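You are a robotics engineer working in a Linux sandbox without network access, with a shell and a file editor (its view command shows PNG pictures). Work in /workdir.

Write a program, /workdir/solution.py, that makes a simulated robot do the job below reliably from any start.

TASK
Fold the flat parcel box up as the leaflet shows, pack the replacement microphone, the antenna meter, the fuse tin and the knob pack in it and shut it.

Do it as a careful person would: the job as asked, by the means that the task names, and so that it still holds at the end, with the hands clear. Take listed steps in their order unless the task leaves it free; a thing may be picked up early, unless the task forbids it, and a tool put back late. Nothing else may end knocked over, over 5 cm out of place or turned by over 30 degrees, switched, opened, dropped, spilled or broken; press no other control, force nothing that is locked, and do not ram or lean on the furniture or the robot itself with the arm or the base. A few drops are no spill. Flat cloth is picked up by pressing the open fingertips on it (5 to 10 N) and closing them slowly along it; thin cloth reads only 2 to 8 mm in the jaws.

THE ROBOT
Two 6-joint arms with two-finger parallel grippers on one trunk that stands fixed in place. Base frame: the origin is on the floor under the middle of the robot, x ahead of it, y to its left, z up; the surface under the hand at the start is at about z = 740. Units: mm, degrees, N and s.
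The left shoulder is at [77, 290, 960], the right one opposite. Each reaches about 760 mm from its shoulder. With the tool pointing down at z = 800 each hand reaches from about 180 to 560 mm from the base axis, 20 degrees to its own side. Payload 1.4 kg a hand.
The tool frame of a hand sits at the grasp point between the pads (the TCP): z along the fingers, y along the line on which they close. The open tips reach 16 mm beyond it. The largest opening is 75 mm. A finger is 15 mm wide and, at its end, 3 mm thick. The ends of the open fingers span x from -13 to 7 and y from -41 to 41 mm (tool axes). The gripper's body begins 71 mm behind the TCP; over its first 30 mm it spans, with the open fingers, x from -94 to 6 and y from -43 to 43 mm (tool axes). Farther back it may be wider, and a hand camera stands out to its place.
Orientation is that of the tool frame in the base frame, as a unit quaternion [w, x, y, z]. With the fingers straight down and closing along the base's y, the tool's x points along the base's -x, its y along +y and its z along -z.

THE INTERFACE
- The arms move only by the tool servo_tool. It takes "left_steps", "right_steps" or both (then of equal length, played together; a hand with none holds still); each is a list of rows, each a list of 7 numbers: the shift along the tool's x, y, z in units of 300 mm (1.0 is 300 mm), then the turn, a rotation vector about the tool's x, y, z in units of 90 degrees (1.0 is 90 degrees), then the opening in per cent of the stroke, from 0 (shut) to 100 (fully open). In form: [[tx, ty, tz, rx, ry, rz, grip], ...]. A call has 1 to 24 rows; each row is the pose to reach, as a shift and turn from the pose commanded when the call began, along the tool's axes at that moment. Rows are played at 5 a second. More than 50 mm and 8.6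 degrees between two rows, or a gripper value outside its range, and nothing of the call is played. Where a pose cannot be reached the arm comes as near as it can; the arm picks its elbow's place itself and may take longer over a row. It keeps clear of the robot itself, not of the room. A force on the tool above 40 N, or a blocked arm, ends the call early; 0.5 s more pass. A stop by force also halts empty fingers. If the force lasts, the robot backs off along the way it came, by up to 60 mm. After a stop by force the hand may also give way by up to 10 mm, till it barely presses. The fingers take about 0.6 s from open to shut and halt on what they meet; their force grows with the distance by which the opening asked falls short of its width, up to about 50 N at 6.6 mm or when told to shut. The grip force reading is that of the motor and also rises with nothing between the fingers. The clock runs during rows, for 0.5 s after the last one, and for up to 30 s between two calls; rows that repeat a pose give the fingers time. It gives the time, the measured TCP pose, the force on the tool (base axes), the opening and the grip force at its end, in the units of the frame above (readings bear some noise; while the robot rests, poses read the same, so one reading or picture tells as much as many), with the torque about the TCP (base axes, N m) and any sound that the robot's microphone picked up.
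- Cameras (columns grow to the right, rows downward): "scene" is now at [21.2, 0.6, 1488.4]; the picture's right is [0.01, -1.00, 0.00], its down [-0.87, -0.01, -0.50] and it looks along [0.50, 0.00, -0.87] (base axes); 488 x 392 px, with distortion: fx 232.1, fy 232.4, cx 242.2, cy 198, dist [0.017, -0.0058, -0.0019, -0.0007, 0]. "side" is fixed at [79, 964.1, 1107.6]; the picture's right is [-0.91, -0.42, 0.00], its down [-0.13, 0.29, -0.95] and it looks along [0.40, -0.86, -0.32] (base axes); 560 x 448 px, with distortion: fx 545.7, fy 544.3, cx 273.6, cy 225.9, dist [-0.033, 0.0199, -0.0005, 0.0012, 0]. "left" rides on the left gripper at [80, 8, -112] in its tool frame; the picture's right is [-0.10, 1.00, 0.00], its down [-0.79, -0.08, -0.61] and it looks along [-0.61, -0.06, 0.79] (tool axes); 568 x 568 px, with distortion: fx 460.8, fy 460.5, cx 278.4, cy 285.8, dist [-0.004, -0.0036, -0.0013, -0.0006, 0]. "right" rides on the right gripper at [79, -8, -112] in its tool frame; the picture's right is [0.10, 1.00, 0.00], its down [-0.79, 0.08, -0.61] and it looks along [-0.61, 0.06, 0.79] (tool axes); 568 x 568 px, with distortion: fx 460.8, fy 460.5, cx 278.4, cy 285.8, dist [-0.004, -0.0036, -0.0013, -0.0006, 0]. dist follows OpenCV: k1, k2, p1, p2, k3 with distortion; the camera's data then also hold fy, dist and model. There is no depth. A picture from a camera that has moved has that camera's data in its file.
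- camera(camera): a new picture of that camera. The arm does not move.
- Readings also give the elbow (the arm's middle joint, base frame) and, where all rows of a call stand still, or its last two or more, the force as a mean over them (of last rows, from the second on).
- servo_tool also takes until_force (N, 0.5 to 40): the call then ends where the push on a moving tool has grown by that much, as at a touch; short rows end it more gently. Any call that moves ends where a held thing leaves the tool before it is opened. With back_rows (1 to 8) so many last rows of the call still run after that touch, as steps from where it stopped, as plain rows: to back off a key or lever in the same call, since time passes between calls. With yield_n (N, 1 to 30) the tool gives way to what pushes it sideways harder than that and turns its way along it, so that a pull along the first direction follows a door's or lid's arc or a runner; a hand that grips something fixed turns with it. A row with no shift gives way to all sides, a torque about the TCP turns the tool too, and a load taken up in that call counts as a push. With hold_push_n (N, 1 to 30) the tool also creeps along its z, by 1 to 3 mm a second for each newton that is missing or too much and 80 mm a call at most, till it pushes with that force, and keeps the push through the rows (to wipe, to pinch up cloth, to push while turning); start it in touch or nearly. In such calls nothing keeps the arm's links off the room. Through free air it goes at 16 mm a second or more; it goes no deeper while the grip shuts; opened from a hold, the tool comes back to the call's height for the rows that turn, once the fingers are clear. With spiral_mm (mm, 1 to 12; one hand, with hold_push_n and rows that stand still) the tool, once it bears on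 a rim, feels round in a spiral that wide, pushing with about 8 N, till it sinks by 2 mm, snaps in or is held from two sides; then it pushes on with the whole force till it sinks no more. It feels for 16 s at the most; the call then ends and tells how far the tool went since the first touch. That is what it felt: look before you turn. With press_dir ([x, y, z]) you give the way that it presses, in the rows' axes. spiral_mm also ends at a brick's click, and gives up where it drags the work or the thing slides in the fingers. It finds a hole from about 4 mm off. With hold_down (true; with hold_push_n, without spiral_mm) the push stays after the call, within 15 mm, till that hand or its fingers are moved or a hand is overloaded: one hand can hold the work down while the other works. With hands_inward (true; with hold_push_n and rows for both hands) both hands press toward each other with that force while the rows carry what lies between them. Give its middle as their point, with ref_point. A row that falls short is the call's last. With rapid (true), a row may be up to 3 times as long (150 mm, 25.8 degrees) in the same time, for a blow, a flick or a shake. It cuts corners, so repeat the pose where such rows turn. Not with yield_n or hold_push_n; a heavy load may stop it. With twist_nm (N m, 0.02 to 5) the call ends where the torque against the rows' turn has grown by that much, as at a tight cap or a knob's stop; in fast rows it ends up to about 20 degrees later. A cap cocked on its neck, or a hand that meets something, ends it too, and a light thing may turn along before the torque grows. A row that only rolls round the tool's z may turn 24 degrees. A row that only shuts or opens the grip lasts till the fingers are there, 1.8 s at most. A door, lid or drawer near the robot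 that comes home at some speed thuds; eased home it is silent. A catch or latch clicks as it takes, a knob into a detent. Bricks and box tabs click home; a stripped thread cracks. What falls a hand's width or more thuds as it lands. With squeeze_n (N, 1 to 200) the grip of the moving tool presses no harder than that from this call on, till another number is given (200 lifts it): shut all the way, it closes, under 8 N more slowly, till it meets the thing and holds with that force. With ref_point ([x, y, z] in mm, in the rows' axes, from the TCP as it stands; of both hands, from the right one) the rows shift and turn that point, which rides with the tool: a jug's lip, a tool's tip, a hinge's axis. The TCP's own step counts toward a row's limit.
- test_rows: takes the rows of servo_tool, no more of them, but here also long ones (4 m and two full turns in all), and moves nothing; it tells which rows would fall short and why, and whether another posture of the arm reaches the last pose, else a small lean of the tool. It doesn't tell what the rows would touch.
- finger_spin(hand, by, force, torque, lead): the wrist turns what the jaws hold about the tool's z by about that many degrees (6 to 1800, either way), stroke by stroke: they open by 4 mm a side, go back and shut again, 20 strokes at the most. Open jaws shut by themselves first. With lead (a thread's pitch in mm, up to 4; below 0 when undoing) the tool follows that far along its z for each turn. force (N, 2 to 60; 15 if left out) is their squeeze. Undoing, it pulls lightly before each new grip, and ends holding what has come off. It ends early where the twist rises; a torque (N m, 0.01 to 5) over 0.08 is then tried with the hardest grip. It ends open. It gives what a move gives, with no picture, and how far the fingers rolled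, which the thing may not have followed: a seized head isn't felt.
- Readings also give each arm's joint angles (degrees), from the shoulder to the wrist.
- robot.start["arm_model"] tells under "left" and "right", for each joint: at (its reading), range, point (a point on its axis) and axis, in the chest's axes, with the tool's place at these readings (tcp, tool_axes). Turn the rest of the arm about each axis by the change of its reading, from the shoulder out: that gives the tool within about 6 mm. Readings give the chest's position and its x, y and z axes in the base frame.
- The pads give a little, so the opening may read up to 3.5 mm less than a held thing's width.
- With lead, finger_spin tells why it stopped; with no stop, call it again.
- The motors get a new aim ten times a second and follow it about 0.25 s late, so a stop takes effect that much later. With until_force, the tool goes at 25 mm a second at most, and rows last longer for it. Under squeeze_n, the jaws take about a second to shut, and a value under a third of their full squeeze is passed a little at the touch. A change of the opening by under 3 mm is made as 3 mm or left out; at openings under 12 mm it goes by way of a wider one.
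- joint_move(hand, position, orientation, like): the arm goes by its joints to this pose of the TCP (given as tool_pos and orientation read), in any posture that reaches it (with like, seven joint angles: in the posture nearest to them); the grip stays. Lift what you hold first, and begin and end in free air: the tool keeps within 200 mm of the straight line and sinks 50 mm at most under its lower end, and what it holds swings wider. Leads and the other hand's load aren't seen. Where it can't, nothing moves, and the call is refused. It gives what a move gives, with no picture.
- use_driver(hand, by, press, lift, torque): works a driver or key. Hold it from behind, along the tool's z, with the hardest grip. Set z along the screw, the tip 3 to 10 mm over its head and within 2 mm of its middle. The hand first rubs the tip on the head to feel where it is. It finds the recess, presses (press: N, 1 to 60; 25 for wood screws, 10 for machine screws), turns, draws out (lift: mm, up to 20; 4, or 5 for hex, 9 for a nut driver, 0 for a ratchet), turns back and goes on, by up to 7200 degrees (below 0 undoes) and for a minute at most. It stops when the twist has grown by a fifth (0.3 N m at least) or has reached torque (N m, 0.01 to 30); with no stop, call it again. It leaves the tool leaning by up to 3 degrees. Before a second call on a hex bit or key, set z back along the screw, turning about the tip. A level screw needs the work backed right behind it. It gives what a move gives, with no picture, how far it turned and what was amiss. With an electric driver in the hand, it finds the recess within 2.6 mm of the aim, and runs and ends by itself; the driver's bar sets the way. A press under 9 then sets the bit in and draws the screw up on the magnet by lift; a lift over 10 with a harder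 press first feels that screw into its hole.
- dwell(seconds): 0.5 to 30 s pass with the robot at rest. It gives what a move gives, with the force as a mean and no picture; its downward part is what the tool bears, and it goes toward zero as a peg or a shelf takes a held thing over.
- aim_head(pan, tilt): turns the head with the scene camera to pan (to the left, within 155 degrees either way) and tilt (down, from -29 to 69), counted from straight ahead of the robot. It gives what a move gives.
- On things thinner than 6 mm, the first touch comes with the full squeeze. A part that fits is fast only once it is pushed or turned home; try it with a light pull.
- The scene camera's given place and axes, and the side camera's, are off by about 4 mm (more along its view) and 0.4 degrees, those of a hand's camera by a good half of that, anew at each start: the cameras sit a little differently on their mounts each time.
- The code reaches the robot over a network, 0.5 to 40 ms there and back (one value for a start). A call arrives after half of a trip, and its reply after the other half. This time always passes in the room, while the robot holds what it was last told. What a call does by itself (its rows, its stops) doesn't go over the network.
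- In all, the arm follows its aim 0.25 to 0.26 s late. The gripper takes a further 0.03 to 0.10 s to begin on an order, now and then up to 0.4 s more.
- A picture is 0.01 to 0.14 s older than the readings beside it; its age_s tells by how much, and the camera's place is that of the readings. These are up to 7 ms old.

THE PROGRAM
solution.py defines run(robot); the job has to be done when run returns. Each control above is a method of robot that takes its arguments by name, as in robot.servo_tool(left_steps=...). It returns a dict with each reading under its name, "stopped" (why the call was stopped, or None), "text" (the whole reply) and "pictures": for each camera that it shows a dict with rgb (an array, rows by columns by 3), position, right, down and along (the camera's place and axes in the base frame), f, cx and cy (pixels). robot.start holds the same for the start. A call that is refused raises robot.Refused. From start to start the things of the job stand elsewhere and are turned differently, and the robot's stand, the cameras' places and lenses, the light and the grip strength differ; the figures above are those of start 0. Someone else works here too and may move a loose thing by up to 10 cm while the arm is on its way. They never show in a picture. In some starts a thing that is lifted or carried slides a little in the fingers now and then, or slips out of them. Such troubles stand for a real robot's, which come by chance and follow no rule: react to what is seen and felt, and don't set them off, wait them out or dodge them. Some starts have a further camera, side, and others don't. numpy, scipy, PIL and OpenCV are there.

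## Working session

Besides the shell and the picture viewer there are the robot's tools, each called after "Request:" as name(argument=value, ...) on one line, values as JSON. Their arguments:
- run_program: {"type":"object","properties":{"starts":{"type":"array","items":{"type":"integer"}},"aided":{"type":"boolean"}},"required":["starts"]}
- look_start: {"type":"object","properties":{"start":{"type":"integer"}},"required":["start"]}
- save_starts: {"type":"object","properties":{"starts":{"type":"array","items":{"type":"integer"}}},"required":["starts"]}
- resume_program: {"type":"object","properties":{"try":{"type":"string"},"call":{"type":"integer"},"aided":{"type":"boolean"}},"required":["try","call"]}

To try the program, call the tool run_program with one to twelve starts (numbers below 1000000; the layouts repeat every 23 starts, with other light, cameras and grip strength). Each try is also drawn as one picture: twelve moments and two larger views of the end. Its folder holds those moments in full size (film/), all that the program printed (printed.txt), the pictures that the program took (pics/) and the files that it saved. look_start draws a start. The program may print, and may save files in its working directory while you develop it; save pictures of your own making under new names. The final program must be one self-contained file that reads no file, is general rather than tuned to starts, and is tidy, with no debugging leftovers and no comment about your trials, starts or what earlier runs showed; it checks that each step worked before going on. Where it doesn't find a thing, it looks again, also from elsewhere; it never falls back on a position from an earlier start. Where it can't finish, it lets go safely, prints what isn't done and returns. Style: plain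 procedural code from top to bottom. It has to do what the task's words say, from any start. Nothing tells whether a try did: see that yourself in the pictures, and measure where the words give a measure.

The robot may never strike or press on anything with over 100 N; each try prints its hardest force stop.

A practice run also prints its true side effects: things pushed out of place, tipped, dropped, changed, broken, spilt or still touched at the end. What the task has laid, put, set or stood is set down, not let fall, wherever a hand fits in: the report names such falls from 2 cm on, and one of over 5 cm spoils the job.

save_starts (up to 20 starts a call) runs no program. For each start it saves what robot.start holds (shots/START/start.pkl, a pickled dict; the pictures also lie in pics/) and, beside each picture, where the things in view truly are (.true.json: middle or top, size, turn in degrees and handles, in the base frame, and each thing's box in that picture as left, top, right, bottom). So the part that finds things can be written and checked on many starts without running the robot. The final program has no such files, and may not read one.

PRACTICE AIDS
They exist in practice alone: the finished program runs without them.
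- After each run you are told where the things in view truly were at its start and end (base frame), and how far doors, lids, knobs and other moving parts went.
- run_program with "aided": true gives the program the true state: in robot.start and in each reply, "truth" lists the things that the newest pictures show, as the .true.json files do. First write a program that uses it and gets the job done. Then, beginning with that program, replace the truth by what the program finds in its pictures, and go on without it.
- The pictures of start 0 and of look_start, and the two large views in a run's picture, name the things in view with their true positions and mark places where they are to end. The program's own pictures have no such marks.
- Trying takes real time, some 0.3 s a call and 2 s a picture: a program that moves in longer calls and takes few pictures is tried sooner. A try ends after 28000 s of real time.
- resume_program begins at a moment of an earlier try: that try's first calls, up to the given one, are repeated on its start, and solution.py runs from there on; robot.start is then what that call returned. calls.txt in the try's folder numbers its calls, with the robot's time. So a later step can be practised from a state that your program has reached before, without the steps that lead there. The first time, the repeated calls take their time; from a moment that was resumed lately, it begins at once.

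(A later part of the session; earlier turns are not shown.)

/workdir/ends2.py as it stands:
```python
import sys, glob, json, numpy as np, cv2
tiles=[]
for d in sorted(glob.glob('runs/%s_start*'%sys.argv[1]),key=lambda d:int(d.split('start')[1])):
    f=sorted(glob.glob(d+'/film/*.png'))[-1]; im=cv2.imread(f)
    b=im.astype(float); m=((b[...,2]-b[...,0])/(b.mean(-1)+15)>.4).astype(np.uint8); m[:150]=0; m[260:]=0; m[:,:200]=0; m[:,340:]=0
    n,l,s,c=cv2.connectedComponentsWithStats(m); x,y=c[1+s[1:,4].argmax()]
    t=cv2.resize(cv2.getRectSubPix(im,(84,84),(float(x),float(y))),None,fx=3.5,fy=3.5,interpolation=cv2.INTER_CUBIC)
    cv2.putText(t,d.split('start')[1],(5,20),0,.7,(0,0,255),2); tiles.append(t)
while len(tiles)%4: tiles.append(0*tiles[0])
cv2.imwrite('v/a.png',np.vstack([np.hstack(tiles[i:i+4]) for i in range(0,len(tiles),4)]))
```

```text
truly, at the start (base frame, mm): flat parcel box middle [450.0, 123.0, 741.0], turned 3.0 degrees; replacement microphone middle [465.0, -310.0, 752.0], turned 28.0 degrees; flat parcel box inside top [450.0, 125.0, 743.0], turned 3.0 degrees; antenna meter middle [358.0, -221.0, 751.0], turned 165.0 degrees; fuse tin middle [505.0, -173.0, 749.0], turned -74.0 degrees; knob pack middle [313.0, -108.0, 750.0], turned 176.0 degrees; flat parcel box left side middle [323.0, 117.0, 741.0], turned to 0.0 degrees (shut 90.0, open 0.0); flat parcel box left front ear middle [328.0, 12.0, 741.0], turned to -0.0 degrees (shut 90.0, open 0.0); flat parcel box left back ear middle [319.0, 222.0, 741.0], turned to 0.0 degrees (shut 90.0, open 0.0); flat parcel box front wall middle [456.0, 14.0, 741.0], turned to -0.0 degrees (shut 90.0, open 0.0); flat parcel box wall top middle [457.0, -20.0, 741.0], turned to -0.0 degrees (shut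 90.0, open 0.0); flat parcel box inner wall middle [459.0, -54.0, 741.0], turned to -0.0 degrees (shut 90.0, open 0.0); flat parcel box back wall middle [445.0, 233.0, 741.0], turned to -0.0 degrees (shut 90.0, open 0.0); flat parcel box left lid wing middle [325.0, 336.0, 741.0], turned to 0.0 degrees (shut 90.0, open 0.0); flat parcel box right side middle [577.0, 129.0, 741.0], turned to -0.0 degrees (shut 90.0, open 0.0); flat parcel box right front ear middle [582.0, 24.0, 741.0], turned to -0.0 degrees (shut 90.0, open 0.0)
truly, at the end (base frame, mm): flat parcel box middle [400.0, 63.0, 741.0], turned 5.0 degrees; replacement microphone middle [362.0, 41.0, 755.0], turned 95.0 degrees; flat parcel box inside top [400.0, 65.0, 743.0], turned 5.0 degrees; antenna meter middle [435.0, 99.0, 754.0], turned 95.0 degrees; fuse tin middle [348.0, 92.0, 752.0], turned -85.0 degrees; knob pack middle [450.0, 43.0, 753.0], turned 95.0 degrees; flat parcel box left back ear middle [326.0, 133.0, 772.0], turned to 89.6 degrees (shut 90.0, open 0.0); flat parcel box back wall middle [393.0, 142.0, 772.0], turned to 90.0 degrees (shut 90.0, open 0.0); flat parcel box right back ear middle [460.0, 144.0, 772.0], turned to 89.6 degrees (shut 90.0, open 0.0); flat parcel box left lid wing middle [307.0, 57.0, 778.0], turned to 88.5 degrees (shut 90.0, open 0.0)
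truly, parts that move: flat parcel box left side turns from 90 (shut) to 0 (open) degrees: 0 at the start, 0 to 143.8 on the way, 89.3 at the end; flat parcel box left front ear turns from 90 (shut) to 0 (open) degrees: -0 at the start, -16.7 to 152.1 on the way, 89.6 at the end; flat parcel box left back ear turns from 90 (shut) to 0 (open) degrees: 0 at the start, -16.9 to 151.3 on the way, 89.6 at the end; flat parcel box front wall turns from 90 (shut) to 0 (open) degrees: -0 at the start, -2.2 to 90.6 on the way, 89.6 at the end; flat parcel box wall top turns from 90 (shut) to 0 (open) degrees: -0 at the start, -0.2 to 99.8 on the way, 81.3 at the end; flat parcel box inner wall turns from 90 (shut) to 0 (open) degrees: -0 at the start, -0 to 109.9 on the way, 97.9 at the end; flat parcel box back wall turns from 90 (shut) to 0 (open) degrees: -0 at the start, -1.9 to 90.4 on the way, 90 at the end; flat parcel box left lid wing turns from 90 (shut) to 0 (open) degrees: 0 at the start, -0.6 to 153.4 on the way, 88.5 at the end

start 420: the program ran to its end; ended at 1526 s after 980 calls; force stops 0; side effects: none; picture: runs/072_start420/film.png
truly, at the start (base frame, mm): flat parcel box middle [345.0, 142.0, 741.0], turned 35.0 degrees; replacement microphone middle [289.0, -78.0, 752.0], turned -84.0 degrees; flat parcel box inside top [344.0, 143.0, 743.0], turned 35.0 degrees; antenna meter middle [350.0, -187.0, 751.0], turned 59.0 degrees; fuse tin middle [517.0, -87.0, 749.0], turned 25.0 degrees; knob pack middle [634.0, -25.0, 750.0], turned -70.0 degrees; flat parcel box left front ear middle [302.0, -17.0, 741.0], turned to -0.0 degrees (shut 90.0, open 0.0); flat parcel box left side middle [241.0, 68.0, 741.0], turned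 to 0.0 degrees (shut 90.0, open 0.0); flat parcel box inner wall middle [447.0, -3.0, 741.0], turned to -0.0 degrees (shut 90.0, open 0.0); flat parcel box wall top middle [428.0, 24.0, 741.0], turned to -0.0 degrees (shut 90.0, open 0.0); flat parcel box front wall middle [408.0, 52.0, 741.0], turned to -0.0 degrees (shut 90.0, open 0.0); flat parcel box left back ear middle [180.0, 155.0, 741.0], turned to 0.0 degrees (shut 90.0, open 0.0); flat parcel box back wall middle [281.0, 231.0, 741.0], turned to -0.0 degrees (shut 90.0, open 0.0); flat parcel box left lid wing middle [125.0, 253.0, 741.0], turned to 0.0 degrees (shut 90.0, open 0.0); flat parcel box right side middle [449.0, 215.0, 741.0], turned to -0.0 degrees (shut 90.0, open 0.0); flat parcel box lid middle [221.0, 317.0, 741.0], turned to 0.0 degrees (shut 90.0, open 0.0)
truly, at the end (base frame, mm): flat parcel box middle [391.0, 65.0, 741.0], turned 5.0 degrees; replacement microphone middle [358.0, 42.0, 755.0], turned -85.0 degrees; flat parcel box inside top [391.0, 67.0, 743.0], turned 5.0 degrees; antenna meter middle [429.0, 97.0, 754.0], turned 94.0 degrees; fuse tin middle [341.0, 93.0, 752.0], turned 94.0 degrees; knob pack middle [441.0, 46.0, 753.0], turned -85.0 degrees; flat parcel box left back ear middle [318.0, 135.0, 772.0], turned to 89.6 degrees (shut 90.0, open 0.0); flat parcel box back wall middle [385.0, 144.0, 772.0], turned to 89.6 degrees (shut 90.0, open 0.0); flat parcel box right back ear middle [452.0, 146.0, 772.0], turned to 89.6 degrees (shut 90.0, open 0.0); flat parcel box left lid wing middle [299.0, 59.0, 779.0], turned to 88.8 degrees (shut 90.0, open 0.0); flat parcel box lid middle [391.0, 71.0, 803.0], turned to 90.4 degrees (shut 90.0, open 0.0); flat parcel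 box left side middle [295.0, 57.0, 772.0], turned to 89.2 degrees (shut 90.0, open 0.0)
truly, parts that move: flat parcel box left front ear turns from 90 (shut) to 0 (open) degrees: -0 at the start, -14.9 to 151.7 on the way, 89.6 at the end; flat parcel box left side turns from 90 (shut) to 0 (open) degrees: 0 at the start, 0 to 143.4 on the way, 89.2 at the end; flat parcel box inner wall turns from 90 (shut) to 0 (open) degrees: -0 at the start, -0.1 to 110.3 on the way, 94.9 at the end; flat parcel box wall top turns from 90 (shut) to 0 (open) degrees: -0 at the start, -0.2 to 98.2 on the way, 84.4 at the end; flat parcel box front wall turns from 90 (shut) to 0 (open) degrees: -0 at the start, -1 to 90.6 on the way, 89.6 at the end; flat parcel box left back ear turns from 90 (shut) to 0 (open) degrees: 0 at the start, -15.2 to 150.5 on the way, 89.6 at the end; flat parcel box back wall turns from 90 (shut) to 0 (open) degrees: -0 at the start, -1.9 to 90.4 on the way, 89.6 at the end; flat parcel box left lid wing turns from 90 (shut) to 0 (open) degrees: 0 at the start, -0.1 to 153.8 on the way, 88.8 at the end

start 422: the program ran to its end; ended at 1520 s after 1048 calls; force stops 0; side effects: none; picture: runs/072_start422/film.png
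truly, at the start (base frame, mm): flat parcel box middle [482.0, 272.0, 741.0], turned 7.0 degrees; replacement microphone middle [595.0, -14.0, 752.0], turned 81.0 degrees; flat parcel box inside top [482.0, 274.0, 743.0], turned 7.0 degrees; antenna meter middle [357.0, -163.0, 751.0], turned 149.0 degrees; fuse tin middle [638.0, -144.0, 749.0], turned 132.0 degrees; knob pack middle [505.0, -118.0, 750.0], turned -72.0 degrees; flat parcel box left front ear middle [368.0, 153.0, 741.0], turned to -0.0 degrees (shut 90.0, open 0.0); flat parcel box left side middle [356.0, 257.0, 741.0], turned to 0.0 degrees (shut 90.0, open 0.0); flat parcel box front wall middle [495.0, 163.0, 741.0], turned to -0.0 degrees (shut 90.0, open 0.0); flat parcel box wall top middle [498.0, 129.0, 741.0], turned to -0.0 degrees (shut 90.0, open 0.0); flat parcel box inner wall middle [502.0, 96.0, 741.0], turned to -0.0 degrees (shut 90.0, open 0.0); flat parcel box left back ear middle [344.0, 362.0, 741.0], turned to 0.0 degrees (shut 90.0, open 0.0); flat parcel box back wall middle [470.0, 381.0, 741.0], turned to -0.0 degrees (shut 90.0, open 0.0); flat parcel box right front ear middle [620.0, 182.0, 741.0], turned to -0.0 degrees (shut 90.0, open 0.0); flat parcel box right side middle [608.0, 286.0, 741.0], turned to -0.0 degrees (shut 90.0, open 0.0); flat parcel box left lid wing middle [343.0, 475.0, 741.0], turned to 0.0 degrees (shut 90.0, open 0.0)
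truly, at the end (base frame, mm): flat parcel box middle [388.0, 67.0, 741.0], turned 4.0 degrees; replacement microphone middle [347.0, 47.0, 755.0], turned 94.0 degrees; flat parcel box inside top [388.0, 68.0, 743.0], turned 4.0 degrees; antenna meter middle [422.0, 99.0, 754.0], turned 96.0 degrees; fuse tin middle [334.0, 97.0, 752.0], turned 95.0 degrees; knob pack middle [435.0, 43.0, 753.0], turned -86.0 degrees; flat parcel box left back ear middle [315.0, 137.0, 772.0], turned to 89.6 degrees (shut 90.0, open 0.0); flat parcel box back wall middle [382.0, 145.0, 772.0], turned to 90.0 degrees (shut 90.0, open 0.0); flat parcel box right back ear middle [449.0, 147.0, 772.0], turned to 89.6 degrees (shut 90.0, open 0.0); flat parcel box left lid wing middle [295.0, 61.0, 779.0], turned to 88.5 degrees (shut 90.0, open 0.0); flat parcel box lid middle [387.0, 71.0, 802.0], turned to 90.3 degrees (shut 90.0, open 0.0); flat parcel box left side middle [291.0, 59.0, 772.0], turned to 89.2 degrees (shut 90.0, open 0.0)
truly, parts that move: flat parcel box left front ear turns from 90 (shut) to 0 (open) degrees: -0 at the start, -14.8 to 151.7 on the way, 89.6 at the end; flat parcel box left side turns from 90 (shut) to 0 (open) degrees: 0 at the start, 0 to 143.3 on the way, 89.2 at the end; flat parcel box front wall turns from 90 (shut) to 0 (open) degrees: -0 at the start, -3.4 to 90.8 on the way, 89.6 at the end; flat parcel box wall top turns from 90 (shut) to 0 (open) degrees: -0 at the start, -0.3 to 103.6 on the way, 85.1 at the end; flat parcel box inner wall turns from 90 (shut) to 0 (open) degrees: -0 at the start, -0.1 to 110.3 on the way, 94.2 at the end; flat parcel box left back ear turns from 90 (shut) to 0 (open) degrees: 0 at the start, -15 to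 150.4 on the way, 89.6 at the end; flat parcel box back wall turns from 90 (shut) to 0 (open) degrees: -0 at the start, -1.9 to 90.4 on the way, 90 at the end; flat parcel box right front ear turns from 90 (shut) to 0 (open) degrees: -0 at the start, -16.9 to 145.5 on the way, 89.6 at the end
```

```bash
cd /workdir && for d in runs/072_*; do echo "$d: $(cat $d/printed.txt | head -3) $(cmp $d/solution.py solution.py)"; done; python ends2.py 072; cmp solution.py final.py && grep -nE "open\(|pickle|truth|np\.load|imread|/workdir" solution.py | head; grep -nE "^(import|from) " solution.py; grep -n "print(" solution.py; grep -niE "#.*(start [0-9]|trial|earlier run|layout|debug)" solution.py
```

```text
runs/072_start401:  
runs/072_start403:  
runs/072_start405:  
runs/072_start407:  
runs/072_start409:  
runs/072_start411:  
runs/072_start413:  
runs/072_start415:  
runs/072_start417:  
runs/072_start419:  
runs/072_start420:  
runs/072_start422:  
2:import cv2
3:import numpy as np
4:from scipy.ndimage import gaussian_filter, gaussian_filter1d, map_coordinates
5:from scipy.optimize import least_squares
6:from scipy.spatial import cKDTree
7:from scipy.spatial.transform import Rotation
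2374:            print('The %s hand could not be taken away: %s.' % (hand, reason))
2388:            print('Stopped: %s. Not done: %s.' % (reason, ', '.join(title for _, title in STEPS[index:])))
```

View /workdir/v/a.png

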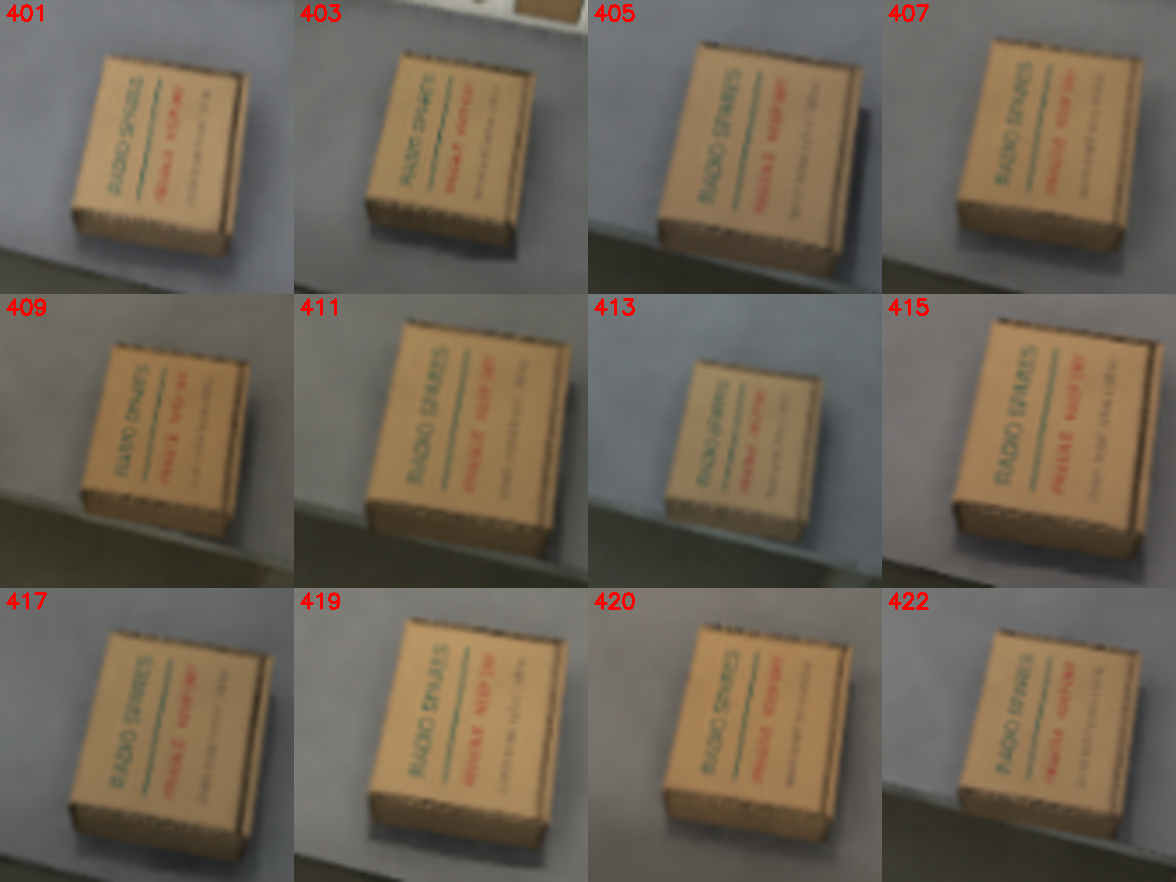

